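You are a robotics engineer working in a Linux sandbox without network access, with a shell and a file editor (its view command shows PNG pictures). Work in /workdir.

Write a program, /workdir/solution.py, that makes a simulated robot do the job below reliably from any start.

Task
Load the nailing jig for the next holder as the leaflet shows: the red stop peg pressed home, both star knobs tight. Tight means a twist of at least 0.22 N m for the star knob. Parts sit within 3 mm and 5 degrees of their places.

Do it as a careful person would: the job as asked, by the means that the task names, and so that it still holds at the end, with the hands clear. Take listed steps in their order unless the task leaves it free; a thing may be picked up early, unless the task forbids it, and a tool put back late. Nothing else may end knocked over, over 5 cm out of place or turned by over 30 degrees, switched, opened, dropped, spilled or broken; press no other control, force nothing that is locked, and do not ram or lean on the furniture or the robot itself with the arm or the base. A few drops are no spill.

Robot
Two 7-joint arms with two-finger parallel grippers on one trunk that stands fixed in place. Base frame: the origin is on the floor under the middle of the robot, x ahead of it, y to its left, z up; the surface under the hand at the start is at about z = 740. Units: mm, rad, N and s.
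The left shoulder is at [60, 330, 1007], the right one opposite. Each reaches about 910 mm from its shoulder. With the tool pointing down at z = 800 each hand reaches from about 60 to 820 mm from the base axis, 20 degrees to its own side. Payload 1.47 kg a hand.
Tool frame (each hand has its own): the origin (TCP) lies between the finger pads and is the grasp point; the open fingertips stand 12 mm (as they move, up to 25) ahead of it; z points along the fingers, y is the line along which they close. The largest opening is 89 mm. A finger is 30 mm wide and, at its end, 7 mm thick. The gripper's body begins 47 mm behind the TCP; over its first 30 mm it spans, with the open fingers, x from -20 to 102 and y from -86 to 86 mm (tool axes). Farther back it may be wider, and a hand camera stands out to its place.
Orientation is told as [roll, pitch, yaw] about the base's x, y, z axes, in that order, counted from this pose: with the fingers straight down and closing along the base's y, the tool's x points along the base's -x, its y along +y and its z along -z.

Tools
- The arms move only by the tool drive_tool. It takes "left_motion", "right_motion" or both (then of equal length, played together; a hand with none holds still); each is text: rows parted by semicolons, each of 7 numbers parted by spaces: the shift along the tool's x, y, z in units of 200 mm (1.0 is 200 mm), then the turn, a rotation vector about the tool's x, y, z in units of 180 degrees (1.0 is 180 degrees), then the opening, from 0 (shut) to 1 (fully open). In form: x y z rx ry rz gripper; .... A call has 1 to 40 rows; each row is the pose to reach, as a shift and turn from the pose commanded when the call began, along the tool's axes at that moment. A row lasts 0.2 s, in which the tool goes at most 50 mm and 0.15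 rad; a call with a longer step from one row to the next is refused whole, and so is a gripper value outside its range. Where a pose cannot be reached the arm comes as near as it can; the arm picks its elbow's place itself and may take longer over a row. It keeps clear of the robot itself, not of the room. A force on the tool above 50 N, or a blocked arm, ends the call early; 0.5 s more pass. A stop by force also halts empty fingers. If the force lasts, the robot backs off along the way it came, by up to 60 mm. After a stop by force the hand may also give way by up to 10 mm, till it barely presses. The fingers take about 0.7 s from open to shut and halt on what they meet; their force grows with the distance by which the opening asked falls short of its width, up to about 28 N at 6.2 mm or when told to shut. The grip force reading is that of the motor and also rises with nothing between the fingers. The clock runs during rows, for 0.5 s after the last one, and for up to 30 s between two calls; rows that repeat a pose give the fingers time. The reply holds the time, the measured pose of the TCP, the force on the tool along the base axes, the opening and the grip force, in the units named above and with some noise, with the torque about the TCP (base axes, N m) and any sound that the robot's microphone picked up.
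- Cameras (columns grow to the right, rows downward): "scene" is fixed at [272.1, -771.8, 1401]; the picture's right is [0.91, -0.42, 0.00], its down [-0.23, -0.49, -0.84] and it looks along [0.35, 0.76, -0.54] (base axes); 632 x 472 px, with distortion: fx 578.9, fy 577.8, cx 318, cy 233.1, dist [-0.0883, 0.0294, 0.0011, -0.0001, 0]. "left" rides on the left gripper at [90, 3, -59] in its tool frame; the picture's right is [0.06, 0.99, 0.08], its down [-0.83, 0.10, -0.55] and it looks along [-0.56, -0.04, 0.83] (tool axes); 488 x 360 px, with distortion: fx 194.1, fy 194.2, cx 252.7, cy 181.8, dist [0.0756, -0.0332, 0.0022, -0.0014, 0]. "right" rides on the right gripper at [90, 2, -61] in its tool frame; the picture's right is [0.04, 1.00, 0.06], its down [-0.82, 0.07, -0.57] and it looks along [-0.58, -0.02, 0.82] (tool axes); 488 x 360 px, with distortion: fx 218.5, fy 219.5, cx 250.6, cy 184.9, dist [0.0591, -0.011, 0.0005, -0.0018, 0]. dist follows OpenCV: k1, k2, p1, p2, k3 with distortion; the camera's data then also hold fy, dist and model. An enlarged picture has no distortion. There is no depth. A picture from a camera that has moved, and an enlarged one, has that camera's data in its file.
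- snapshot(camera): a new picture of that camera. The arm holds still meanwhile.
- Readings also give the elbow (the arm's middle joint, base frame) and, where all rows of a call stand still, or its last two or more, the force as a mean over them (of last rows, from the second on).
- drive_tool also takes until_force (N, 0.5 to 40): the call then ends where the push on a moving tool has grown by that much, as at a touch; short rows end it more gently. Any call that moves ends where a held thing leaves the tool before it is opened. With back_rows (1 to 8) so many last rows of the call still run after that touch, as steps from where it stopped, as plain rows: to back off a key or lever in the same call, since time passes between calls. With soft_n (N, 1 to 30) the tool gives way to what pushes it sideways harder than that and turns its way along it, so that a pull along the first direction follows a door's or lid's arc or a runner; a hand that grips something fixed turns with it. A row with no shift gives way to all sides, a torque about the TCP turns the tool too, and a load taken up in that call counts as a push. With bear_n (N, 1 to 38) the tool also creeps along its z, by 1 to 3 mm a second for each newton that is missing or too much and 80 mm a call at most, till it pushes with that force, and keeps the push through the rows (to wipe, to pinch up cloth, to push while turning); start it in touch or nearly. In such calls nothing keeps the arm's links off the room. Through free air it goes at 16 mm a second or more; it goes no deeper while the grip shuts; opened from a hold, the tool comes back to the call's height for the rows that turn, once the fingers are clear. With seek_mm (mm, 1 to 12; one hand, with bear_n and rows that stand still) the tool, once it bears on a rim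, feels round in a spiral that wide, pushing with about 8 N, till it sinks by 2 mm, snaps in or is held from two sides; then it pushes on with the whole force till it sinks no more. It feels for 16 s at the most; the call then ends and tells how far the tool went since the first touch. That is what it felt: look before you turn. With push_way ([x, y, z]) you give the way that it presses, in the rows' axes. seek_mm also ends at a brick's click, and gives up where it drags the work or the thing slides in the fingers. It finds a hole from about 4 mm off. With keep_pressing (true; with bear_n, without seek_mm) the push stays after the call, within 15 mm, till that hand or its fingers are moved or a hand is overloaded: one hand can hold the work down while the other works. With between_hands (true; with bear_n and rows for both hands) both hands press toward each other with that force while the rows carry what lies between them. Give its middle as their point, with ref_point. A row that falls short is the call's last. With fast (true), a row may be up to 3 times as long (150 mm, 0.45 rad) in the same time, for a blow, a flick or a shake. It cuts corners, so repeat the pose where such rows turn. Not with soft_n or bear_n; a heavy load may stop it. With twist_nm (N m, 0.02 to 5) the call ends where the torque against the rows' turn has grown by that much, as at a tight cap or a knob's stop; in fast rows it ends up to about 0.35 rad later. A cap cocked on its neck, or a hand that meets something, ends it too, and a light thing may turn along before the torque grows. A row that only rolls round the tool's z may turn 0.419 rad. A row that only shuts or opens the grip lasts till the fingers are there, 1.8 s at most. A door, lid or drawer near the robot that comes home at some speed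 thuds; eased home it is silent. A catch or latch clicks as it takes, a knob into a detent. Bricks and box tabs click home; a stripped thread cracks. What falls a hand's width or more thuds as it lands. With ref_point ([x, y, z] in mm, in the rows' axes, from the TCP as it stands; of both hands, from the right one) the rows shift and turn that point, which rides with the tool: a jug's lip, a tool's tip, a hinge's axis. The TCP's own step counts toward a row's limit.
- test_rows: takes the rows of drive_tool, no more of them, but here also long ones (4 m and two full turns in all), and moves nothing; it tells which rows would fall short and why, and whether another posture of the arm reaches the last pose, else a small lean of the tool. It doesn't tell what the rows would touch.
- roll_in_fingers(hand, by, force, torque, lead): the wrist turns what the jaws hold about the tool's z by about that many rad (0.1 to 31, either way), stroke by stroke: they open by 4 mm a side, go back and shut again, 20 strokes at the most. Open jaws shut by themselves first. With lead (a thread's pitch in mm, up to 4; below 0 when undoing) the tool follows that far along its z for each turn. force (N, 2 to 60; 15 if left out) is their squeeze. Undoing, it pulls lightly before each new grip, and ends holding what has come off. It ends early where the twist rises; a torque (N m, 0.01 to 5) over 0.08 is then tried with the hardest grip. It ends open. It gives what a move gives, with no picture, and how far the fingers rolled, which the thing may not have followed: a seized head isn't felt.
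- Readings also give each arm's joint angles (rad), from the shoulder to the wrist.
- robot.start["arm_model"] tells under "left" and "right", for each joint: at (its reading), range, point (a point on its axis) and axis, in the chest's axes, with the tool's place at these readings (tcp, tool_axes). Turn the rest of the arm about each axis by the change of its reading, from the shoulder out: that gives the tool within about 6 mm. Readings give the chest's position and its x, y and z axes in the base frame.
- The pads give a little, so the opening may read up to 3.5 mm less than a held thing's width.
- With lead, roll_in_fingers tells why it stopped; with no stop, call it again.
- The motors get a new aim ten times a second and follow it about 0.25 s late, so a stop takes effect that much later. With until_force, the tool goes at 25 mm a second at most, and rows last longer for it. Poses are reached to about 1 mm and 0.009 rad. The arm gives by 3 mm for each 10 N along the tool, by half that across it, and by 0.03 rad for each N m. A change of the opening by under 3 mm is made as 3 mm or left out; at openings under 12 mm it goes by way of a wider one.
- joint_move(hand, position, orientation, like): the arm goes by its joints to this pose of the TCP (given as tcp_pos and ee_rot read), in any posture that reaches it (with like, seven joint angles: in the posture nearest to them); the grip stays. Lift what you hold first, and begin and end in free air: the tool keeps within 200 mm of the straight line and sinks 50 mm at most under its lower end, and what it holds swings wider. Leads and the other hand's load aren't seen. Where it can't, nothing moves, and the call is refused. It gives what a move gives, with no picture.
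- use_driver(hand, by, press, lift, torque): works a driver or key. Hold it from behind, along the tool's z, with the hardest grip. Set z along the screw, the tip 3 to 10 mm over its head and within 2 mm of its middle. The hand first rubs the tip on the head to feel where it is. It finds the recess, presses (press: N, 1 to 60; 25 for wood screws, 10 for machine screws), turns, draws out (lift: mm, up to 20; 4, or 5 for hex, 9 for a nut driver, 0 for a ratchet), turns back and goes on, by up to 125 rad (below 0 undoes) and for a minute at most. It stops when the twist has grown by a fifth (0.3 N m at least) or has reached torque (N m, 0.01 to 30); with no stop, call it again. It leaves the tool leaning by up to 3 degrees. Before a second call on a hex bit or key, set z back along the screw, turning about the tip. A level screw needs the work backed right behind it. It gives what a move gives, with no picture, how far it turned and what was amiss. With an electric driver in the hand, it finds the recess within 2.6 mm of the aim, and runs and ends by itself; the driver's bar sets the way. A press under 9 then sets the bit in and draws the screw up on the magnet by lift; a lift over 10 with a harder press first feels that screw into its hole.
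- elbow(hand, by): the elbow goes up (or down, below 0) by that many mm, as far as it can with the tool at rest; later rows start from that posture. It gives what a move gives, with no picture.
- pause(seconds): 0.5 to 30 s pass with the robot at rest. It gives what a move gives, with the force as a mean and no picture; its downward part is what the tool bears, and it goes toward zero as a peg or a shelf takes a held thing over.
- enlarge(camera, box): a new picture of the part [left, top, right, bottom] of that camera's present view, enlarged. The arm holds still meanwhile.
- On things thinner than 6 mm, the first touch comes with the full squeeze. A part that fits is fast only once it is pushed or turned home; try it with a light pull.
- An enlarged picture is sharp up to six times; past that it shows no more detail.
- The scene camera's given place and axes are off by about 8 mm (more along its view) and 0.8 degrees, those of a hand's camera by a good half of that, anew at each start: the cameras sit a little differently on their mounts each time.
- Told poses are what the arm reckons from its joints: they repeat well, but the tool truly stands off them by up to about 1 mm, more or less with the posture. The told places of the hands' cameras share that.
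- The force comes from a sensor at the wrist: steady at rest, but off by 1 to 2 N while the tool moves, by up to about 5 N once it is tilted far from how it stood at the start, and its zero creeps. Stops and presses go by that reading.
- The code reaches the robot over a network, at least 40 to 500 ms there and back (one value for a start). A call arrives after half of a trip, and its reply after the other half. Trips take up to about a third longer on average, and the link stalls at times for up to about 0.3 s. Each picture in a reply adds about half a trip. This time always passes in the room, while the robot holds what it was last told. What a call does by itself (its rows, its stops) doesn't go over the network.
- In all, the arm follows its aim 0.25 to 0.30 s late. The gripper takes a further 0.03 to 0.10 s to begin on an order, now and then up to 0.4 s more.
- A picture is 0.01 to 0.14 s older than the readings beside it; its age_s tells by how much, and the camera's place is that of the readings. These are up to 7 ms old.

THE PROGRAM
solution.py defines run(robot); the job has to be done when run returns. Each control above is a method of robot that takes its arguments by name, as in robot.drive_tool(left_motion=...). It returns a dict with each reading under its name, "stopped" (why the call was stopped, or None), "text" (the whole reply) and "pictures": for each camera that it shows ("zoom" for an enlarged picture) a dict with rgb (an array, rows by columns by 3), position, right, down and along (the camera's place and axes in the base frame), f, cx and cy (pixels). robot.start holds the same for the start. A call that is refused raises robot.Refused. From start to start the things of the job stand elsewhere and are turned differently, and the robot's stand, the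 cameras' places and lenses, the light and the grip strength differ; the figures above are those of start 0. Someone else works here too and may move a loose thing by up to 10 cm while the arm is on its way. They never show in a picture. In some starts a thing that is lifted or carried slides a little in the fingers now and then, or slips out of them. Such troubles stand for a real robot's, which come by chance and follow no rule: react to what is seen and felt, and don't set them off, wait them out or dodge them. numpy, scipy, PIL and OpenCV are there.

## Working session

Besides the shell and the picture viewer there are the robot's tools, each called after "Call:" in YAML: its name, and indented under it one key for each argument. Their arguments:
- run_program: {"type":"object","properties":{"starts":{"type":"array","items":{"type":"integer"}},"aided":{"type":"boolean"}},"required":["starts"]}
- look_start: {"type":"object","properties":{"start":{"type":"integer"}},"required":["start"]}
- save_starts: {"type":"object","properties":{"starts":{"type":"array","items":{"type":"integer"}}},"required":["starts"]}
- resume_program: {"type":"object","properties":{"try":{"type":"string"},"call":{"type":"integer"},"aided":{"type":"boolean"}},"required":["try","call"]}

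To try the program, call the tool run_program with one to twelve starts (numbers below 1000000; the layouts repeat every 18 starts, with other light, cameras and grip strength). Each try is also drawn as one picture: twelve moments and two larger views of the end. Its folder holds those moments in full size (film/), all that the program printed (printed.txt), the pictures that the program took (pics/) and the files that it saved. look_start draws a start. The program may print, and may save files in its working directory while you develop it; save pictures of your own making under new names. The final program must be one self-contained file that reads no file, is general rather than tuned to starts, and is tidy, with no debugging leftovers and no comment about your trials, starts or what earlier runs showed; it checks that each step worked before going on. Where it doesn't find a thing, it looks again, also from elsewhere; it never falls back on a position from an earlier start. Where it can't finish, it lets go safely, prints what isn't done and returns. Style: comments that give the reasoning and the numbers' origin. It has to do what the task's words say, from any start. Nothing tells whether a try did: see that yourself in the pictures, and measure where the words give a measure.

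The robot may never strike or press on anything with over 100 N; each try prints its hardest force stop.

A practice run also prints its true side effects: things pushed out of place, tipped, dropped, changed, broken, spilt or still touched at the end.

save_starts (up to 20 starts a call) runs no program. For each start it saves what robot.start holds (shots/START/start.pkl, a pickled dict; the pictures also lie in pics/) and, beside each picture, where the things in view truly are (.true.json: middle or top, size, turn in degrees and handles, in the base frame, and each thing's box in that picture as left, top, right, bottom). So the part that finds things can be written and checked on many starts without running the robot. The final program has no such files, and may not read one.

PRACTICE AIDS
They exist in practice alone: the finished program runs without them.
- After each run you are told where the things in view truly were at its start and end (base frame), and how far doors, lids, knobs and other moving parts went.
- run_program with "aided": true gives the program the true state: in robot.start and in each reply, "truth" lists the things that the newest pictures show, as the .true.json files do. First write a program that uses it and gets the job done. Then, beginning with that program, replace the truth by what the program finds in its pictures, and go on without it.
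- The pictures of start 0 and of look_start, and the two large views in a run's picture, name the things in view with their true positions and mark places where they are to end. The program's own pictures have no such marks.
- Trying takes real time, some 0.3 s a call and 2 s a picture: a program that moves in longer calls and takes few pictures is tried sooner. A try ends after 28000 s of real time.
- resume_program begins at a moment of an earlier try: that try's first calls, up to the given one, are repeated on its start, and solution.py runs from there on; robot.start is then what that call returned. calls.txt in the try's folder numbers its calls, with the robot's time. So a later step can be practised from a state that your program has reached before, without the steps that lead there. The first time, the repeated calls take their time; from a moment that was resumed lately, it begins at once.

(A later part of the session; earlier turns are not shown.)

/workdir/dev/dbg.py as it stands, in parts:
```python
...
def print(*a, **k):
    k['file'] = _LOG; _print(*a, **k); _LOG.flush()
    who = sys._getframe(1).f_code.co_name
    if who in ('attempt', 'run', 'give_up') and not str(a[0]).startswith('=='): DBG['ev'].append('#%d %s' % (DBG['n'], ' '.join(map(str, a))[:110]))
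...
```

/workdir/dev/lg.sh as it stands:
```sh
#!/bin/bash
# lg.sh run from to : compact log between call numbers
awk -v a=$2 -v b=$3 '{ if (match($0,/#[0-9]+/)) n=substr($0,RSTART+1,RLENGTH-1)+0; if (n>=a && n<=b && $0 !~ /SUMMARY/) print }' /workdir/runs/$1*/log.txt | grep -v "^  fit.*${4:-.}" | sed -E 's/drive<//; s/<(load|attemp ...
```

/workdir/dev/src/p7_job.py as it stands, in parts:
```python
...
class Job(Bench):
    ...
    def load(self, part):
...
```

```bash
cd /workdir/dev; cat src/p6_bench.py; cat rp.py st.py
```

```text
# --------------------------------------------------------------------------
# Moving about the table, and finding what is on it
# --------------------------------------------------------------------------
SEEN = 0.35     # support for a thing that is there is 0.5 to 0.9, for chance edges up to 0.3


class Bench:
    """The two arms and what they know of the things on the table."""

    def __init__(self, robot):
        readings = dict(robot.start)
        self.arms = self.left, self.right = [Arm(robot, readings, side) for side in ("left", "right")]
        self.jig = None
        self.seated = {}                   # name: the body in that seat
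        self.loose = []                    # parts that lie about, and the rack and the peg's block
        self.missed = {}                   # kind: the body as it was last known
        self.failures = 0                  # in the step at hand

    @property
    def scale(self):
        return self.jig.scale

    @property
    def table(self):
        return self.jig.pose[2, 3] - PLATE_THICK * self.scale

    def body(self, kind, pose):
        return Body(SHAPES[kind], pose, self.scale)

    def lying(self, kind):
        return [body for body in self.loose if body.kind == kind]

    def things(self, but=None):
        """All that is known to stand on the table."""
        return [body for body in (self.jig, *self.seated.values(), *self.loose) if body not in (None, but)]

    def room(self, but=None):
        """What the hands must keep off. The leaflet's stand leans back behind the jig and the wall
        runs to its left; the board and the plane taken for them lie a little nearer than they do."""
        foot = self.jig.pose @ shift(0, 0, -PLATE_THICK * self.scale)
        leaflet = apply(foot @ shift(0, 118, 0) @ turn(EX, -18), SHAPES["leaflet"].surface(3.0))
        return Obstacles(np.concatenate([leaflet] + [thing.surface(1.5) for thing in self.things(but)]),
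                         [shift(0, 0, self.table), foot @ shift(-490) @ turn(EY, 90)])

    # ---- moving ----
    def other(self, arm):
        return self.arms[arm is self.left]

    def headroom(self, arm, tool):
        """By how much the hand and its load pass over all things at this pose. Until the table is
        measured it is taken 20 mm higher than the task tells."""
        points = np.concatenate(arm.outline(arm.opening) + ((arm.load.surface(4.0),) if arm.load else ()))
        return apply(tool, points)[:, 2].min() - (self.table if self.jig else 760.0) - OVER_ALL

    def aloft(self, arm, tool, extra=0.0):
        """The pose raised over all things, and drawn in to the shoulder if it is out of reach there."""
        tool = raised(tool, max(0.0, extra - self.headroom(arm, tool)))
        # Near the ends of the wrist's turn there is no plain posture, yet the arm may stand there.
        for roll in (0, 40):
            pose = arm.drawn_in(tool @ turn(EZ, roll), 120)
            if pose is not None:
                return pose @ turn(EZ, -roll)
        raise Trouble("a pose is out of the %s arm's reach" % arm.side)

    def travel(self, arm, goal):
        """Up, and over to above the goal; higher if the hand would dip as its joints swing."""
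        extra = 0.0
        for _ in range(3):
            up, over = self.aloft(arm, arm.aim, extra), self.aloft(arm, goal, extra)
            if up[2, 3] > arm.aim[2, 3] + 2:
                arm.go(up)
            joints = arm.posture(over)
            if joints is None:
                break
            path = np.linspace(arm.read("joint angles"), joints, 12)
            dip = -min(self.headroom(arm, arm.chain(q)[0]) for q in path)
            if dip < 10:
                break
            extra += dip
        if differ(arm.tool, over, 2, 1):
            arm.swing(over)

    def park(self, arm):
        """Out of the other arm's way, with the camera turned to the jig."""
        goal = pointing_down(450, 250 * arm.sign, 1070, -45 * arm.sign) @ turn(EY, -28)
        if differ(arm.tool, goal, 10, 5):
            self.travel(arm, goal)

    def visit(self, arm, goal):
        self.park(self.other(arm))
        self.travel(arm, goal)

    # ---- looking ----
    def pictures(self, arm, points=None, margin=5.0, count=1):
        boxes = [[0, 0, *arm.lens["rgb"].shape[1::-1]]] if points is None else arm.boxes(points, margin, count)
        return [View(arm, self.arms, arm.call("enlarge", camera=arm.side, box=box)["pictures"]["zoom"])
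                for box in boxes]

    def look(self, arm, bodies, margin, count):
        """Enlarged pictures of all that shows of these bodies."""
        outlook = Outlook(arm, self.arms)
        points = np.concatenate([outlook.visible(body, self.things(), 3.0)[1] for body in bodies])
        return self.pictures(arm, apply(outlook.camera, points) if len(points) else None, margin, count)

    def survey(self, arm):
        """From here the camera sees the arm's half of the table and the jig; after a failure, from
        another side."""
        x, y, yaw = [(500, 200, 0), (540, 120, 20), (480, 270, -25)][self.failures % 3]
        self.visit(arm, pointing_down(x, y * arm.sign, 1060, yaw * arm.sign))

    def calibrate(self, arm):
        """Find the jig, and with it and the fingers the camera's true place on the hand."""
        self.jig, arm.fix = None, np.eye(4)
        self.survey(arm)
        own = [self.pictures(arm, apply(arm.tool, [0, s * 47, 5]), 22)[0] for s in (-1, 1)]
        fingers = own[1].fingers = own[0].fingers
        moves = arm.mount @ grid((15, 15, 24), (1, 1, 3)) @ inv(arm.mount)
        choose(own, fingers, scan(own, fingers, moves, cell=1.2), spread(3, 0.5), (), (2.5, 1.5, 1.0, 0.7))
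        arm.fix = inv(arm.mount) @ inv(fingers.pose) @ arm.mount
        fingers.pose = np.eye(4)
        views = self.pictures(arm) + own
        # Its plate lies on the table, at about z = 740, and its pins are on the side away from the robot.
        found = [(score, Body(SHAPES["jig"], pose, scale)) for scale in (0.93, 0.97, 1.01)
                 for score, pose in search(views[0], Body(SHAPES["jig"], shift(0, 0, 740 + PLATE_THICK), scale),
                                           np.arange(-120, -59, 2.0), (540, -180), (780, 180), 1)]
        jig = max(found, key=FIRST)[1]
        free = {jig: spread(10, [0.2, 0.2, 2])}
        fit(views, free, reaches=(6, 4, 3, 2), calibrate=True, spacing=2.5)
        # Seen from three sides, the mount's errors differ from those of the jig's place. One view
        # left its height and scale open by some 15 mm.
        for yaw in (0, 135, 270):
            arm.swing(pointing_down(590, 10 * arm.sign, 970, yaw * arm.sign))
            views = self.look(arm, [jig], 10, 1) + views
            fit(views, free, reaches=(16, 12, 9, 6, 4, 2.5, 1.5, 0.8), calibrate=True, spacing=2.5)
        if support(views[:3], jig) < 0.5:
            raise Trouble("the jig is not to be seen")
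        self.jig = jig
        return views

    def sight(self, arm, body, count=2, moves=None, aside=()):
        """Look closely at a body and put its pose right; gives how well it is borne out."""
        views, others = [*self.look(arm, [body], 9 if moves is None else 20, count), *aside], self.things(body)
        moves = grid(2.4 * body.play[:3], 1.2) if moves is None else moves
        return choose(views, body, [body.pose] + scan(views, body, moves, others), body.play, others)

    def size_up(self, way, body, free_side, moves=None):
        """The same for a part that the hand is about to take. A slat that is to go between the fingers
        shows edge on, which hides how far off it is; so the hand first looks from a step aside."""
        arm, here = way.arm, way.arm.aim
        if way.grip.width > 2 * SLAT_THICK:
            return self.sight(arm, body, 2, moves)
        arm.go(self.aloft(arm, here @ shift(0, np.copysign(80, here[:3, 1] @ free_side))), until_force=8)
        aside = self.look(arm, [body], 20, 1)
        arm.go(here)
        score = self.sight(arm, body, 2, moves, aside)
        body.play = spread([2, 0.5, 2], [2, 1, 0.3])
        return score

    def gauge(self, arm, body, moves, uncertain, also=()):
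        """The same for a part in or over the jig, and for the jig as this arm reckons it from here.

        The parked hand looks on from the side; the jig in its picture tells how far the two arms
        disagree.
        """
        views = self.look(arm, [body], 10, 2) + self.look(arm, [self.jig], 6, 1)
        aside = self.look(self.other(arm), [body, self.jig], 8, 1)
        before, seen, hiding = self.jig.pose, self.body("jig", self.jig.pose), [body, *self.things(self.jig)]
        fit(views, {self.jig: spread(1.5, [0.2, 0.2, 0.4])}, hiding)
        for part in self.seated.values():
            part.pose = self.jig.pose @ inv(before) @ part.pose
        fit(aside, {seen: spread(3, 0.3)}, hiding, (6, 4, 2.5, 1.5, 1.0))
        if support(aside, seen, hiding) > SEEN:
            aside[0].told, aside[0].stand = self.jig.pose @ inv(seen.pose) @ aside[0].told, views[0].stand
            views += aside
        others = self.things(body)
        return choose(views, body, [body.pose, *also, *scan(views, body, moves, others)], uncertain, others)

    # ---- finding ----
    def find_resting(self, arm, kind, count):
        """Find things of a kind that stand as they should on this arm's side, until count are known."""
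        self.survey(arm)
        wide, known, found = self.pictures(arm), self.things(), []
        yaws = {"peg": [0.0], "knob": range(0, 60, 6), "block": range(0, 90, 5), "rack": range(-180, 0, 4)}
        rest = self.body(kind, shift(0, 0, self.table + BLOCK_TOP * self.scale * (kind == "peg")))
        low, high = sorted([-120 * arm.sign, 460 * arm.sign])
        for score, pose in search(wide[0], rest, yaws.get(kind, range(-180, 180, 4)),
                                  (370, low), (830, high), 12, known):
            body = self.body(kind, pose)
            body.play = gliding(body, EZ, 2.5, 3)
            found.append((score + choose(wide, body, [pose], body.play, known, (4, 2.5, 1.5)), body))
        for _, body in sorted(found, key=FIRST, reverse=True)[:count + 3]:
            alike = self.lying(kind)
            if (len(alike) < count and all(np.linalg.norm((body.pose - other.pose)[:2, 3]) > 25 for other in alike)
                    and self.sight(arm, body, 1) > SEEN + 0.1):
                self.loose.append(body)

    def find_racked(self, arm):
        """Find the rack, and which slat stands in which slot, and which way round."""
        before, self.loose = self.loose, [body for body in self.loose if not body.racked]
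        self.find_resting(arm, "rack", 1)
        if not self.lying("rack"):
            self.loose = before
            return
        rack, = self.lying("rack")
        rack.racked = True
        views = self.pictures(arm, apply(rack.pose, [(x, y, z) for x, y in oblong(90, 60) for z in (0, 90)]), 5, 2)
        for slot in (-1, 0, 1):
            results = []
            for (kind, half, taper), flip in product([("side", SIDE_HALF, SIDE_TAPER), ("face", FACE_HALF, TAPER)],
                                                     (0, 180)):
                pose = shift(0, slot * SLOT_PITCH, SLOT_FLOOR + half) @ turn(EZ, flip) @ turn(EY, taper)
                slat = self.body(kind, rack.pose @ scaled(pose @ UPRIGHT, self.scale))
                # In its slot a slat can slide lengthwise and lean a little.
                poses = [slat.pose @ shift(x) for x in (0, -3, 3)]
                results.append((choose(views, slat, poses, spread([2, 0.7, 0.7], [2, 0.5, 0.3]),
                                       self.things(), (2, 1.2, 0.8)), slat))
            score, slat = max(results, key=FIRST)
            if score > SEEN and all(differ(slat.pose, other.pose, 15, 360) for other in self.lying(slat.kind)):
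                slat.racked = True
                self.loose.append(slat)

    def scour(self, kind, spot):
        """Find a part that lies anyhow, on anything, within some 120 mm of a spot: it is where the
        pictures show depth that neither the table nor a known thing explains."""
        arm = self.left if spot[1] > 0 else self.right
        x, y = np.asarray(spot[:2]) - arm.shoulder[:2]
        tool = pointing_down(*spot[:2], self.table + 210, np.degrees(np.arctan2(y, x)) + 30 * arm.sign)
        tool = self.aloft(arm, tool @ shift(-20)) @ shift(35)
        self.visit(arm, tool)
        views = []
        for x, y in ((0, 0), (-30, 0), (0, 30), (30, 0), (0, -30)):
            arm.go(tool @ shift(x, y))
            views += self.pictures(arm, [*spot[:2], self.table + 30], 125)
        points = relief(views, self.table + np.arange(-12.0, 150.0))
        points = points[(points[:, 2] > self.table + 3.5) & (self.room().tree.query(points)[0] > 4)]
        body, others = self.body(kind, np.eye(4)), self.things()
        body.stray = True
        for clump in clumps(points, np.ptp(body.shape.corners(), axis=0).max() / 2, 3):
            poses = matches(clump, body, self.table, 8)
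            if (poses and choose(views[:3], body, poses, spread(3, 3), others, (4, 3, 2, 1.2)) > SEEN - 0.1
                    and self.sight(arm, body) > SEEN + 0.1):
                self.loose.append(body)
                return

    def stock(self, kind, count, thorough=True):
        """Look, from one place after another, until so many loose parts of this kind are known."""
        last = self.missed.get(kind, self.jig)
        arms = self.arms if kind in ("side", "face", "peg") else self.arms[::-1]
        usual = [partial(self.find_racked, arm) if kind in ("side", "face")
                 else partial(self.find_resting, arm, kind, count) for arm in arms]
        spots = sorted([last.pose[:2, 3], *product((470, 600, 730), range(-375, 376, 150))],
                       key=lambda spot: np.linalg.norm(spot - last.pose[:2, 3]))
        anyhow = [partial(self.scour, kind, spot) for spot in spots if thorough]
        for look in anyhow[:3] + usual + anyhow[3:] if last.stray else usual + anyhow:
            if len(self.lying(kind)) < count:
                look()
# replay helpers
import sys,glob,pickle,time
exec(''.join(open(f).read() for f in sorted(glob.glob('/workdir/dev/src/p*.py'))))
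from util import mont
np.set_printoptions(precision=2,suppress=True,linewidth=170)
class U(pickle.Unpickler):
    def persistent_load(s,p):
        if p in('none','robot'): return None
        if isinstance(p,tuple): return np.zeros(p[1],np.uint8) if p[0]=='zeros' else cv2.imdecode(np.frombuffer(p[1],np.uint8),1)
        return SHAPES[p[2:]] if p[0]=='S' else globals()[p[2:]]
def files(run,pat): return sorted(glob.glob(f'/workdir/runs/{run}*/dump/{pat}*'))
def load(f):
    d=U(open(f,'rb')).load()
    for v in d.get('views',[]): v.image=cv2.GaussianBlur(np.sqrt(255.0*(v.rgb.astype(np.float32)+4)),(0,0),0.8)
    return d
def draw(v,bodies,others=(),sc=1):
    im=cv2.resize((255*(v.rgb/255)**.8).astype(np.uint8),None,fx=sc,fy=sc,interpolation=cv2.INTER_CUBIC)
    for b in bodies:
        for p in (v.visible(b,[*bodies,*others],2.)[2]+.5)*sc-.5: cv2.circle(im,(int(p[0]*16),int(p[1]*16)),8,(0,255,255),-1,cv2.LINE_AA,4)
    return im
# st.py run pattern... : stack overlays into a.png
import sys,glob,numpy as np
from PIL import Image
run=glob.glob('/workdir/runs/'+sys.argv[1]+'*')[0]
fs=[f for p in sys.argv[2:] for f in sorted(glob.glob(run+'/ov/'+p+'*'))]
ims=[Image.open(f) for f in fs]; W=1952; x=y=0; pos=[]
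for i in ims:
    if x+i.width>W and x: x=0;y+=360
    pos.append((x,y)); x+=i.width
o=Image.new('RGB',(max(p[0]+i.width for p,i in zip(pos,ims)),y+360))
from PIL import ImageDraw
for p,i,f in zip(pos,ims,fs): o.paste(i,p); ImageDraw.Draw(o).text((p[0]+3,p[1]+3),f.split('/')[-1],fill=(255,255,0))
o.save('/workdir/dev/a.png'); print([f.split('/')[-1] for f in fs])
```

```bash
cd /workdir/dev; ls ../runs | tail -8; grep -n "== step\|EXAMINE\|Could not" ../runs/021_start13/log.txt | cut -c1-200
```

```text
019_start17
019_start19
019_start5
020_start19
021_start1
021_start13
021_start16
021_start2
1:== step 0 find the jig call #2 cpu 0
36:== step 1 seat the core call #42 cpu 11
44:Could not seat the core: it is no longer where it was.
47:== step 1 seat the core call #52 cpu 12
63:Could not seat the core: it has slipped out of the fingers.
66:== step 1 seat the core call #71 cpu 13
117:  EXAMINE #140 core (array([-0.44,  0.12,  0.21]), '0.2')
118:== step 2 seat the far side slat call #140 cpu 33
138:Could not seat the far side slat: it has slipped out of the fingers.
141:== step 2 seat the far side slat call #160 cpu 75
156:  EXAMINE #180 core (array([-0.43,  0.22,  0.13]), '0.3')
209:  EXAMINE #236 far side slat (array([0.11, 0.56, 0.  ]), '0.9')
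210:== step 3 seat the near side slat call #236 cpu 105
227:Could not seat the near side slat: it has slipped out of the fingers.
230:== step 3 seat the near side slat call #256 cpu 105
245:  EXAMINE #276 far side slat (array([0.05, 0.69, 0.39]), '0.5')
249:  EXAMINE #280 core (array([-0.44, -0.03,  0.19]), '0.2')
280:  EXAMINE #314 near side slat (array([ 0.8 ,  0.99, -0.09]), '0.3')
281:== step 4 seat the face slat call #314 cpu 114
307:Could not seat the face slat: the other hand does not see it.
310:== step 4 seat the face slat call #341 cpu 126
318:Could not seat the face slat: the other hand does not see it.
328:== step 4 seat the face slat call #356 cpu 130
416:  EXAMINE #470 face slat (array([-0.23, -0.15,  0.5 ]), '0.3')
417:== step 5 seat the stop peg call #470 cpu 163
430:Could not seat the stop peg: it has slipped out of the fingers.
433:== step 5 seat the stop peg call #485 cpu 164
448:  EXAMINE #505 face slat (array([-0.4 , -0.63,  0.99]), '0.4')
476:  EXAMINE #535 stop peg (array([-0.07,  0.32,  4.29]), '0.3')
477:== step 6 press the stop peg home call #535 cpu 171
501:  EXAMINE #559 stop peg (array([-0.07,  0.37, -0.31]), '0.2')
502:== step 7 seat the nail guide call #559 cpu 172
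515:Could not seat the nail guide: it has slipped out of the fingers.
518:== step 7 seat the nail guide call #574 cpu 172
532:  EXAMINE #593 face slat (array([-0.29, -0.38,  0.69]), '0.4')
560:  EXAMINE #623 nail guide (array([-0.09, -0.39,  0.31]), '0.1')
561:== step 8 seat the left knob call #623 cpu 180
575:Could not seat the left knob: it has slipped out of the fingers.
578:== step 8 seat the left knob call #636 cpu 182
592:  EXAMINE #654 nail guide (array([-0.21, -0.39,  0.1 ]), '0.1')
620:== step 9 tighten the left knob call #681 cpu 197
634:  EXAMINE #695 left knob (array([-0.01, -0.21, -0.14]), '0.3')
635:== step 10 seat the right knob call #695 cpu 201
649:Could not seat the right knob: it has slipped out of the fingers.
652:== step 10 seat the right knob call #709 cpu 203
666:  EXAMINE #727 nail guide (array([-0.17, -0.31,  0.16]), '0.1')
694:== step 11 tighten the right knob call #754 cpu 216
707:  EXAMINE #767 right knob (array([0.07, 0.01, 0.21]), '0.4')
708:== step 12 try the left knob again call #767 cpu 219
721:  EXAMINE #780 left knob (array([ 0.25, -0.18,  0.01]), '0.9')
722:== step 13 try the right knob again call #780 cpu 223
735:  EXAMINE #792 right knob (array([ 0.03, -0.18,  0.08]), '0.8')
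738:== SUMMARY steps 14 #50 Could not seat the core: it is no longer where it was. | DROP core | #69 SLIP at [ 456. -339.  854.] | #69 Could not seat the core: it has slipped out of the fingers. | DRO
```

```bash
cd /workdir/dev; ls ../runs/021_start13; ls ../runs/021_start13/film; cat ../runs/021_start13/printed.txt | cut -c1-1500; ./lg.sh 021_start13 180 316 | cut -c1-200
```

```text
calls.txt
ck0_2.pkl
ck10_695.pkl
ck10_709.pkl
ck11_754.pkl
ck12_767.pkl
ck13_780.pkl
ck1_42.pkl
ck1_52.pkl
ck1_71.pkl
ck2_140.pkl
ck2_160.pkl
ck3_236.pkl
ck3_256.pkl
ck4_314.pkl
ck4_341.pkl
ck4_356.pkl
ck5_470.pkl
ck5_485.pkl
ck6_535.pkl
ck7_559.pkl
ck7_574.pkl
ck8_623.pkl
ck8_636.pkl
ck9_681.pkl
ckE_793.pkl
dump
film
film.png
log.txt
ov
pics
printed.txt
solution.py
00_0s.png
01_50s.png
02_92s.png
03_149s.png
04_252s.png
05_388s.png
06_593s.png
07_772s.png
08_959s.png
09_1181s.png
10_1429s.png
11_1769s.png
steps 14 calls 793 cpu 226 | #50 Could not seat the core: it is no longer where it was. | DROP core | #69 SLIP at [ 456. -339.  854.] | #69 Could not seat the core: it has slipped out of the fingers. | DROP side | #158 SLIP at [646. 222. 852.] | #158 Could not seat the far side slat: it has slipped out of the fingers. | DROP side | #254 SLIP at [686. 244. 852.] | #254 Could not seat the near side slat: it has slipped out of the fingers. | DROP face | #339 Could not seat the face slat: the other hand does not see it. | #347 Could not seat the face slat: the other hand does not see it. | DROP peg | #483 SLIP at [509.  60. 891.] | #483 Could not seat the stop peg: it has slipped out of the fingers. | DROP guide | #572 SLIP at [ 671. -345.  819.] | #572 Could not seat the nail guide: it has slipped out of the fingers. | DROP knob | #634 SLIP at [502. -56. 814.] | #634 Could not seat the left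 knob: it has slipped out of the fingers. | DROP knob | #707 SLIP at [ 467. -168.  813.] | #707 Could not seat the right knob: it has slipped out of the fingers. | #793 The jig is loaded.
 see #180 examine core 0.54 at [662.9 -68.1 763.9] yaw -96.7 moved [0.01 0.1 -0.07] [-0.05 0.05 0.06] 
 EXAMINE #180 core (array([-0.43, 0.22, 0.13]), '0.3')
 WAY straight None cpu 7.2
 WAY roundabout ('left', 'cost 1.2', 'w 7.7 op 17.7', 'tips', array([-21.6, -7.8, 0.]), 'tilt 6 yaw -68') cpu 11.7
 #181 t388 r swing<travel<park<pick [449.9 -250.4 1070.3] yaw 44.8 tilt 28.0 F [-0.4 -1.4 -0.9] op 46.1 
 #182 t391 l swing<travel<pick<_dpick [642. 235.6 906.3] yaw -68.4 tilt 6.4 F [-0.6 -0.5 0.3] op 0.0 
 #183 t392 l open_to<pick<_dpick [641.6 235.4 905.3] yaw -68.4 tilt 6.5 F [-0.2 -0.1 0.3] op 18.0 
 #184 t396 l go<size_up<pick [567.3 205.6 907.4] yaw -68.4 tilt 6.5 F [0.2 -0.2 0.2] op 18.0 uf8 
 #186 t399 l go<size_up<pick [642.1 236.3 905.2] yaw -68.4 tilt 6.5 F [-0.1 0.3 0.6] op 18.0 
 see #188 sight side 0.73 at [645.7 220.4 779.9] yaw -68.3 moved [1.2 0.18 -0.84] [-0.54 0.07 0.16] 
 #189 t403 l go<take<pick [641.9 234.2 847.4] yaw -68.4 tilt 7.0 F [0.4 0. 0.] op 18.0 uf5 
 see #191 sight side 0.77 at [645.6 220.5 780.2] yaw -67.9 moved [-0.15 -0.27 -0.01] [-0.11 -0.41 -0.1] 
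 #192 t406 l go<take<pick [641.3 235.1 843.9] yaw -67.9 tilt 6.5 F [-0.3 0.1 0.7] op 18.0 uf5 
 #193 t409 l feel<take<pick [639.5 237.4 813.6] yaw -67.9 tilt 6.5 F [0.3 0.1 0.4] op 18.0 uf5 
 #194 t411 l open_to<take<pick [639.6 237.3 813.6] yaw -67.9 tilt 6.9 F [0.7 -0.3 0.4] op 7.5 
 #195 t413 l go<pick<_dpick [638.8 237.5 853.7] yaw -67.9 tilt 7.0 F [-0.1 0. 0.2] op 7.5 uf35 
 WAY placing None cpu 0.0
 WAY passing ('right', 'cost 0.7', 'w 7.7 op 31.7', 'tips', array([0.7, 11.4, 0.]), 'tilt 76 yaw 90') cpu 3.6
 #196 t419 l go<travel<visit [638.9 238.3 943.5] yaw -67.9 tilt 7.0 F [0.1 -0.1 0.1] op 7.5 
 #197 t420 l go<travel<visit [639.2 238.5 985.] yaw -67.9 tilt 6.9 F [0.3 0.2 0.1] op 7.5 
 #198 t423 l swing<travel<visit<hand_over [539.9 35.6 1025.] yaw -90.1 tilt 77.0 F [1.6 1.7 -0.5] op 7.5 
 #199 t425 l go<hand_over [540.3 35.7 982.9] yaw -90.1 tilt 77.0 F [1.8 1.6 -0.5] op 7.5 
 #200 t426 r open_to<hand_over [450.2 -250.1 1070.1] yaw 44.9 tilt 27.9 F [0. -1.5 -1.] op 31.9 
 #201 t429 r swing<hand_over [540. -141.9 1029.9] yaw 89.0 tilt 75.8 F [-0.9 -0.4 -0.6] op 31.9 
 #202 t433 r go<size_up<hand_over [460.1 -142. 1029.8] yaw 88.7 tilt 75.8 F [-0.5 -0.6 -0.6] op 31.9 uf8 
 #204 t435 r go<size_up<hand_over [540.2 -141.6 1029.4] yaw 91.0 tilt 75.7 F [-0.8 -0.4 -0.3] op 31.9 
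 see #206 sight side 0.60 at [539.9 4.1 996.1] yaw -88.6 moved [-1.45 -3.4 -0.29] [0.23 -0.43 1.8] 
 #207 t441 r go<take<hand_over [539.7 -64.8 1008.2] yaw 88.9 tilt 77.2 F [-0.5 -0.4 -0.4] op 31.9 uf5 
 see #209 sight side 0.74 at [539.7 3.2 995.9] yaw -89.0 moved [0.05 0.96 -0.29] [-0.15 0.07 -0.03] 
 #210 t443 r go<take<hand_over [539.8 -61.2 1006.7] yaw 88.9 tilt 77.2 F [-0.7 -0.3 -0.6] op 31.9 uf5 
 #211 t446 r feel<take<hand_over [539.2 -32.2 1000.] yaw 90.4 tilt 77.5 F [-0.6 -0.5 -0.6] op 31.9 uf5 
 #212 t448 r open_to<take<hand_over [539.4 -32.5 1000.] yaw 90.3 tilt 77.5 F [-0.2 -0.2 -0.5] op 7.5 
 #213 t450 l open_to<release<hand_over [540.1 35.4 983.2] yaw -90.2 tilt 77.0 F [1.6 1.1 0.2] op 22.0 
 #214 t452 l go<release<hand_over [540.2 74.4 992.4] yaw -90.2 tilt 77.0 F [1.9 1.4 0.3] op 22.0 
 #215 t454 l go<hand_over [539.8 141.3 1008.1] yaw -90.4 tilt 76.9 F [1.3 1.6 -0.1] op 22.0 the left forearm leant on something, up to 10 N
 WAY placing ('right', 'cost 0.7', 'w 7.7 op 31.7', 'tips', array([0.7, 11.4, 0.]), 'tilt 20 yaw -102') cpu 0.1
 #216 t457 l swing<travel<park<visit [449.8 249.8 1069.2] yaw -45.1 tilt 28.1 F [0.6 0. -0.2] op 22.0 the left forearm leant on something, up to 11 N
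 #217 RAISED joint_move [699.4361346314483, -81.39805075432419, 953.0076900777015] [539.7 -32.5 999.8] it found no way there; nothing moved
 #218 t459 r swing<swing<travel<visit [597.4 -45.1 958.3] yaw -177.3 tilt 49.0 F [-0.7 0.3 -0.5] op 7.5 
 #219 t462 r swing<swing<travel<visit [699.2 -81.6 952.9] yaw -101.7 tilt 19.9 F [0. -0.2 -0.8] op 7.5 
 see #223 measure side 0.65 at [701.1 -73.5 918.6] yaw -102.1 moved [0.41 0.49 -0.37] [0.4 -0.32 -1.03] 
 #224 t469 r go<lower [699. -80.2 881.1] yaw -101.3 tilt 18.8 F [-0.1 -0.1 -0.8] op 7.5 uf5 
 see #228 measure side 0.73 at [700.5 -73. 847.4] yaw -101.7 moved [0.25 0.81 0.02] [-0.08 -0.02 0.18] 
 #229 t473 r go<lower [699.8 -79.6 880.1] yaw -101.3 tilt 18.8 F [-0.1 -0.2 -0.7] op 7.5 uf5 
 #230 t480 r feel<lower [700.1 -80.7 843.8] yaw -101.5 tilt 18.9 F [-0.2 -0.2 -0.3] op 7.5 uf5 r28 TOUCH
 #231 t482 r open_to<release [700.1 -80.7 843.9] yaw -101.4 tilt 18.9 F [-0.2 -0.2 -0.8] op 31.9 
 #232 t484 r go<release [697.6 -93.7 882.] yaw -101.4 tilt 18.9 F [-0.1 -0.1 -0.9] op 31.9 
 see #236 examine side 0.75 at [701.3 -73.1 809.7] yaw -101.7 moved [-0.43 -0.53 0.41] [1.03 0.09 -0.22] 
 EXAMINE #236 far side slat (array([0.11, 0.56, 0.]), '0.9')
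== step 3 seat the near side slat call #236 cpu 105
 WAY straight ('left', 'cost 0.0', 'w 7.7 op 31.7', 'tips', array([0.4, 6.4, 0.]), 'tilt 7 yaw 112') cpu 0.2
 #237 t488 r go<travel<park [697.9 -93. 906.7] yaw -101.5 tilt 18.9 F [-0.4 -0.1 -1.1] op 31.9 
 #238 t493 r swing<travel<park<pick [449.9 -250.5 1070.] yaw 45.1 tilt 28.0 F [-0.1 -1.1 -0.7] op 31.9 
 #239 t498 l swing<travel<pick<_dpick [687. 245.9 906.5] yaw 111.8 tilt 7.6 F [0.1 -0.1 0.9] op 22.0 
 #240 t500 l open_to<pick<_dpick [686.3 246.5 906.6] yaw 111.8 tilt 7.6 F [0.5 0. 0.7] op 31.9 
 #241 t504 l go<size_up<pick [612.3 216.5 909.3] yaw 111.8 tilt 7.6 F [0. -0.2 0.3] op 31.9 uf8 
 #243 t506 l go<size_up<pick [687.4 246.8 906.5] yaw 111.8 tilt 7.6 F [0.2 0. 0.8] op 31.9 
 see #245 sight side 0.87 at [686.1 238.8 781.2] yaw 111.6 moved [1.7 0.41 -1.61] [1.4 -0.1 0.36] 
 #246 t511 l go<take<pick [686.5 247.1 846.4] yaw 112.0 tilt 7.8 F [0.4 -0.5 0.7] op 31.9 uf5 
 see #248 sight side 0.70 at [685.9 239.3 781.2] yaw 111.4 moved [0.53 -0.04 -0.01] [-0.13 -0.19 0.1] 
 #249 t513 l go<take<pick [685.8 247.7 841.2] yaw 112.0 tilt 7.4 F [0. -0.1 0.2] op 31.9 uf5 
 #250 t516 l feel<take<pick [686.2 243.4 812.] yaw 111.5 tilt 7.4 F [0.1 -0.2 0.4] op 31.9 uf5 
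 #251 t518 l open_to<take<pick [686.3 243.9 812.] yaw 111.5 tilt 7.2 F [0.2 -0.2 0.7] op 7.5 
 #252 t520 l go<pick<_dpick [686.3 243.6 852.1] yaw 111.5 tilt 7.3 F [0.2 0.2 0.] op 7.5 uf35 
 #253 t522 l open_to<_dpick<fetch [686.3 243.5 851.8] yaw 111.4 tilt 7.3 F [0. 0.1 0.4] op 11.9 
 #254 RAISED drive_tool None [686.3 243.5 851.8] it has slipped out of the fingers
Could not seat the near side slat: it has slipped out of the fingers.
 #255 t526 l recover<run [686.3 243.6 851.8] yaw 111.4 tilt 7.3 F [0.1 0. 0.4] op 0.0 {'seconds': 1.5} 
 #256 t529 l go<recover [686.3 249.8 901.8] yaw 111.5 tilt 7.3 F [0.2 0.1 1.] op 0.0 uf10 
== step 3 seat the near side slat call #256 cpu 105
 #257 t530 l go<travel<visit [686. 249.7 905.8] yaw 111.4 tilt 7.3 F [0.3 0.2 0.6] op 0.0 
 #258 t533 l swing<travel<visit<scour [672.8 233.1 955.] yaw 21.7 tilt 0.2 F [0.7 -0.5 0.7] op 0.0 
 #259 t534 l go<scour<stock [672.3 233.6 954.7] yaw 21.8 tilt 0.2 F [0.4 -0.1 0.5] op 0.0 
 #261 t536 l go<scour<stock [699.8 244.9 955.2] yaw 21.8 tilt 0.1 F [0.1 -0.4 0.7] op 0.0 
 #263 t538 l go<scour<stock [661. 261.3 954.5] yaw 21.8 tilt 0.2 F [-0.3 -0.4 0.6] op 0.0 
 #265 t540 l go<scour<stock [644.2 222.4 954.] yaw 21.7 tilt 0.1 F [0.1 0.1 0.7] op 0.0 
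 #267 t542 l go<scour<stock [683.9 205.7 954.5] yaw 21.7 tilt 0.1 F [0.3 0.2 0.7] op 0.0 
 see #268 scour side 0.90 at [684.8 237.4 780.7] yaw 111.0 moved [684.83 237.36 780.66] [-59.07 -82.47 86.88] 
 see #270 sight side 0.76 at [686. 238. 778.6] yaw 111.2 moved [0.3 2.02 -1.38] [-0.11 -0.22 -0.28] 
 #271 t553 l swing<travel<park<visit [449.6 250.2 1070.] yaw -45.1 tilt 28.0 F [1. 0.1 0.2] op 0.0 
 #272 t559 r swing<travel<visit<review [643.1 -67.8 944.3] yaw -10.0 tilt 0.1 F [0.1 -0.1 -0.5] op 31.9 
 see #276 examine side 0.77 at [700.4 -73.2 810.3] yaw -101.6 moved [-0.06 0.14 0.39] [-0.4 0.13 -0.03] 
 EXAMINE #276 far side slat (array([0.05, 0.69, 0.39]), '0.5')
 see #280 examine core 0.49 at [662.4 -68.2 764.] yaw -96.8 moved [-0.01 -0.25 0.06] [-0.04 -0. -0.09] 
 EXAMINE #280 core (array([-0.44, -0.03, 0.19]), '0.2')
 WAY straight ('left', 'cost 0.0', 'w 7.7 op 31.7', 'tips', array([0.4, -6.4, 0.]), 'tilt 6 yaw -69') cpu 0.2
 #281 t572 r swing<travel<park<pick [450.2 -250. 1069.9] yaw 45.0 tilt 28.0 F [0.2 -1.5 -0.7] op 31.9 
 #282 t575 l swing<travel<pick<_dpick [685.4 244.4 904.9] yaw -68.6 tilt 5.6 F [0.1 -0.5 0.4] op 0.0 
 #283 t576 l open_to<pick<_dpick [685.4 244.6 905.4] yaw -68.5 tilt 5.7 F [0.3 -0.5 0.6] op 31.9 
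 #284 t580 l go<size_up<pick [610.6 215.4 907.7] yaw -68.6 tilt 5.7 F [0.7 -0.4 0.9] op 31.9 uf8 
 #286 t583 l go<size_up<pick [685.3 244.8 905.7] yaw -68.5 tilt 5.6 F [0.5 -0.1 0.2] op 31.9 
 see #288 sight side 0.77 at [686.1 236.3 780.4] yaw 110.4 moved [-1.72 -1.72 0.56] [-1.17 0.84 1.84] 
 #289 t588 l go<take<pick [683.2 243.7 846.6] yaw -69.7 tilt 7.2 F [1. -0.1 0.9] op 31.9 uf5 
 see #291 sight side 0.81 at [686. 236.6 780.7] yaw 110.4 moved [0.31 -0.31 -0.04] [-0.05 0.03 0.07] 
 #292 t590 l go<take<pick [683.7 244.1 840.8] yaw -69.7 tilt 7.6 F [0.6 -0.2 0.8] op 31.9 uf5 
 #293 t593 l feel<take<pick [684.9 240.2 811.4] yaw -69.7 tilt 7.6 F [0.8 -0.3 0.6] op 31.9 uf5 
 #294 t595 l open_to<take<pick [684.8 240.2 811.5] yaw -69.7 tilt 7.6 F [0.3 -0.3 0.6] op 7.5 
 #295 t597 l go<pick<_dpick [684.4 240.6 851.7] yaw -69.7 tilt 7.6 F [0.6 0. 0.4] op 7.5 uf35 
 WAY placing ('left', 'cost 0.0', 'w 7.7 op 31.7', 'tips', array([0.4, -6.4, 0.]), 'tilt 0 yaw 88') cpu 0.1
 #296 t599 l go<travel<visit [684.4 240.6 940.] yaw -69.7 tilt 7.6 F [0.3 -0.2 0.4] op 7.5 
 #297 t604 l swing<travel<visit<lower [624. -64.3 949.4] yaw 87.6 tilt 0.3 F [0.3 -0.1 0.5] op 7.5 
 see #301 measure side 0.60 at [623.8 -65.3 919.2] yaw -93.0 moved [0.63 -0.8 -0.13] [-0.04 0.74 -0.25] 
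 #302 t611 l go<lower [624.7 -64. 876.6] yaw 88.2 tilt 0.3 F [0.3 -0.1 0.4] op 7.5 uf5 
 see #306 measure side 0.64 at [624.5 -64.7 846.5] yaw -92.4 moved [-0.07 -0.1 -0.15] [-0.31 -0.05 0.18] 
 #307 t615 l go<lower [624.8 -64.2 877.6] yaw 88.2 tilt 0.2 F [0.3 -0.1 0.1] op 7.5 uf5 
 #308 t622 l feel<lower [624.4 -64.7 840.] yaw 88.2 tilt 0.3 F [0.3 0.1 1.] op 7.5 uf5 r28 TOUCH
 #309 t623 l open_to<release [624.3 -64.4 840.] yaw 88.2 tilt 0.3 F [0.6 -0.7 0.8] op 31.9 
 #310 t626 l go<release [624.3 -64.1 880.3] yaw 88.2 tilt 0.3 F [0.2 -0.5 0.8] op 31.9 
 see #314 examine side 0.67 at [624.2 -65.8 810.3] yaw -92.3 moved [0.39 -0.22 0.05] [0.46 -0.1 -0.25] 
 EXAMINE #314 near side slat (array([0.8 , 0.99, -0.09]), '0.3')
== step 4 seat the face slat call #314 cpu 114
 WAY straight None cpu 0.0
 WAY roundabout ('left', 'cost 1.9', 'w 7.7 op 31.7', 'tips', array([-46.1, 24.4, 0.]), 'tilt 1 yaw -68') cpu 8.1
 #315 t638 l go<travel<pick [623.8 -64. 903.4] yaw 88.2 tilt 0.4 F [0.7 -0.6 0.5] op 31.9 
 #316 t643 l swing<travel<pick<_dpick [619.1 163.3 904.] yaw -68.0 tilt 0.8 F [0.2 -0.1 0.2] op 31.9 
```

```bash
cd /workdir/dev; python st.py 021_start13 236_examine 276_examine 314_examine
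```

```text
['236_examine_side_45.jpg', '276_examine_side_50.jpg', '314_examine_side_56.jpg']
```

View /workdir/dev/a.png

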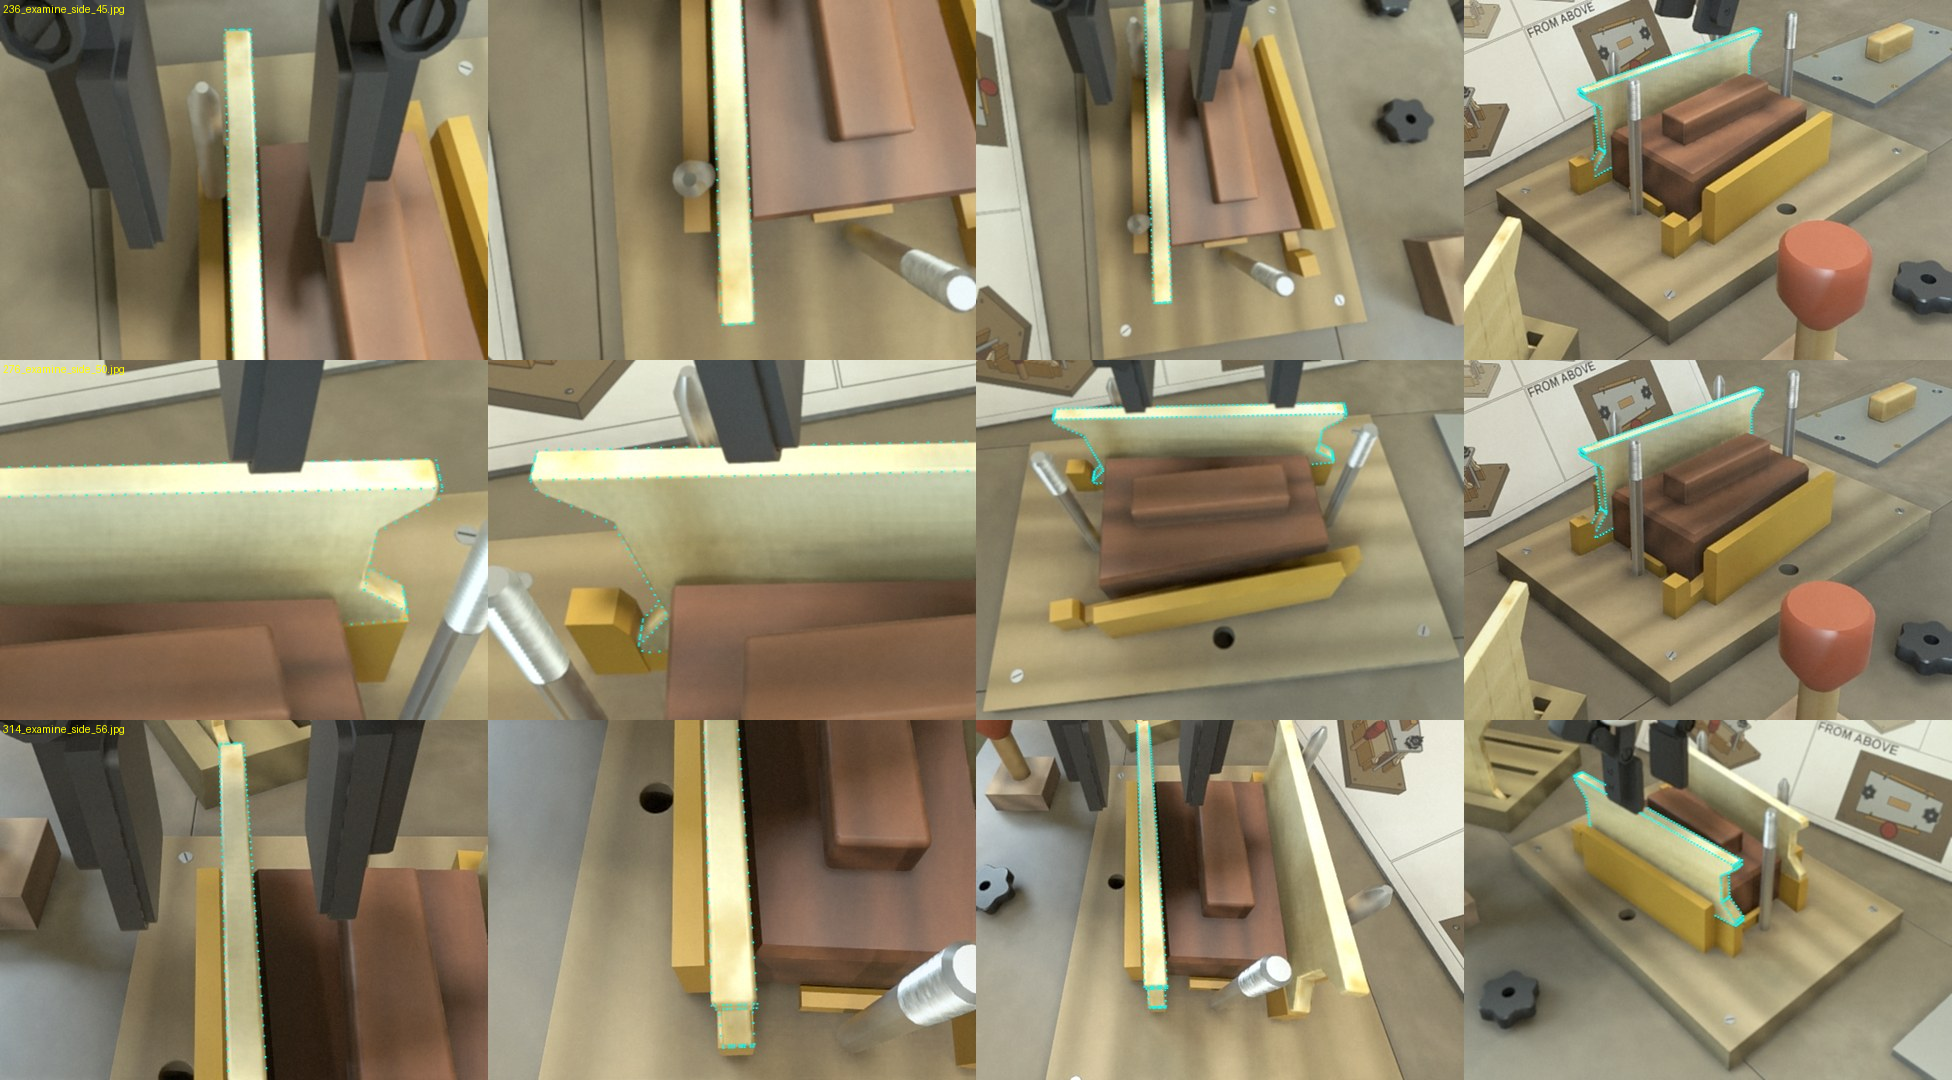

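```bash
cd /workdir; ls shots | head -30; ls shots/0 shots/0/pics; python - <<'E'
import json,glob
for s in (0,1,2):
    seen=set()
    for f in glob.glob(f'shots/{s}/pics/*.true.json'):
        d=json.load(open(f))
        for t in (d if isinstance(d,list) else d.get('things',d)):
            if 'slat' in str(t) and t['name'] not in seen: seen.add(t['name']); print(s,t)
E
```

```text
0
1
10
11
12
13
14
15
16
17
2
3
4
5
6
7
8
9
shots/0:
pics
start.pkl

shots/0/pics:
000_left.json
000_left.png
000_left.true.json
000_right.json
000_right.png
000_right.true.json
000_scene.json
000_scene.png
000_scene.true.json
0 {'name': 'side slat', 'centre': [616.0, 279.0, 772.0], 'size': [157.0, 8.0, 66.0], 'yaw': -78.0, 'tilt': 7, 'foot_top_z': [729.0, 814.0], 'box': [244, 164, 284, 215]}
0 {'name': 'face slat', 'centre': [661.0, 287.0, 790.0], 'size': [159.0, 97.0, 8.0], 'yaw': -78.0, 'tilt': 90, 'foot_top_z': [735.0, 845.0], 'box': [261, 147, 304, 207]}
1 {'name': 'side slat', 'centre': [597.0, 304.0, 772.0], 'size': [150.0, 7.0, 63.0], 'yaw': -70.0, 'tilt': 7, 'foot_top_z': [731.0, 813.0], 'box': [137, 197, 170, 223]}
1 {'name': 'face slat', 'centre': [556.0, 289.0, 789.0], 'size': [152.0, 92.0, 7.0], 'yaw': 110.0, 'tilt': 90, 'foot_top_z': [737.0, 841.0], 'box': [100, 197, 170, 239]}
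2 {'name': 'side slat', 'centre': [583.0, 296.0, 774.0], 'size': [154.0, 7.0, 65.0], 'yaw': -87.0, 'tilt': 7, 'foot_top_z': [732.0, 815.0], 'box': [278, 138, 304, 201]}
2 {'name': 'face slat', 'centre': [628.0, 297.0, 791.0], 'size': [156.0, 95.0, 7.0], 'yaw': -87.0, 'tilt': 90, 'foot_top_z': [737.0, 845.0], 'box': [296, 124, 323, 195]}
2 {'name': 'slat stand', 'centre': [583.0, 295.0, 754.0], 'size': [182.0, 129.0, 24.0], 'yaw': -87.0, 'tilt': 0, 'foot_top_z': [742.0, 766.0], 'box': [253, 144, 331, 218]}
```

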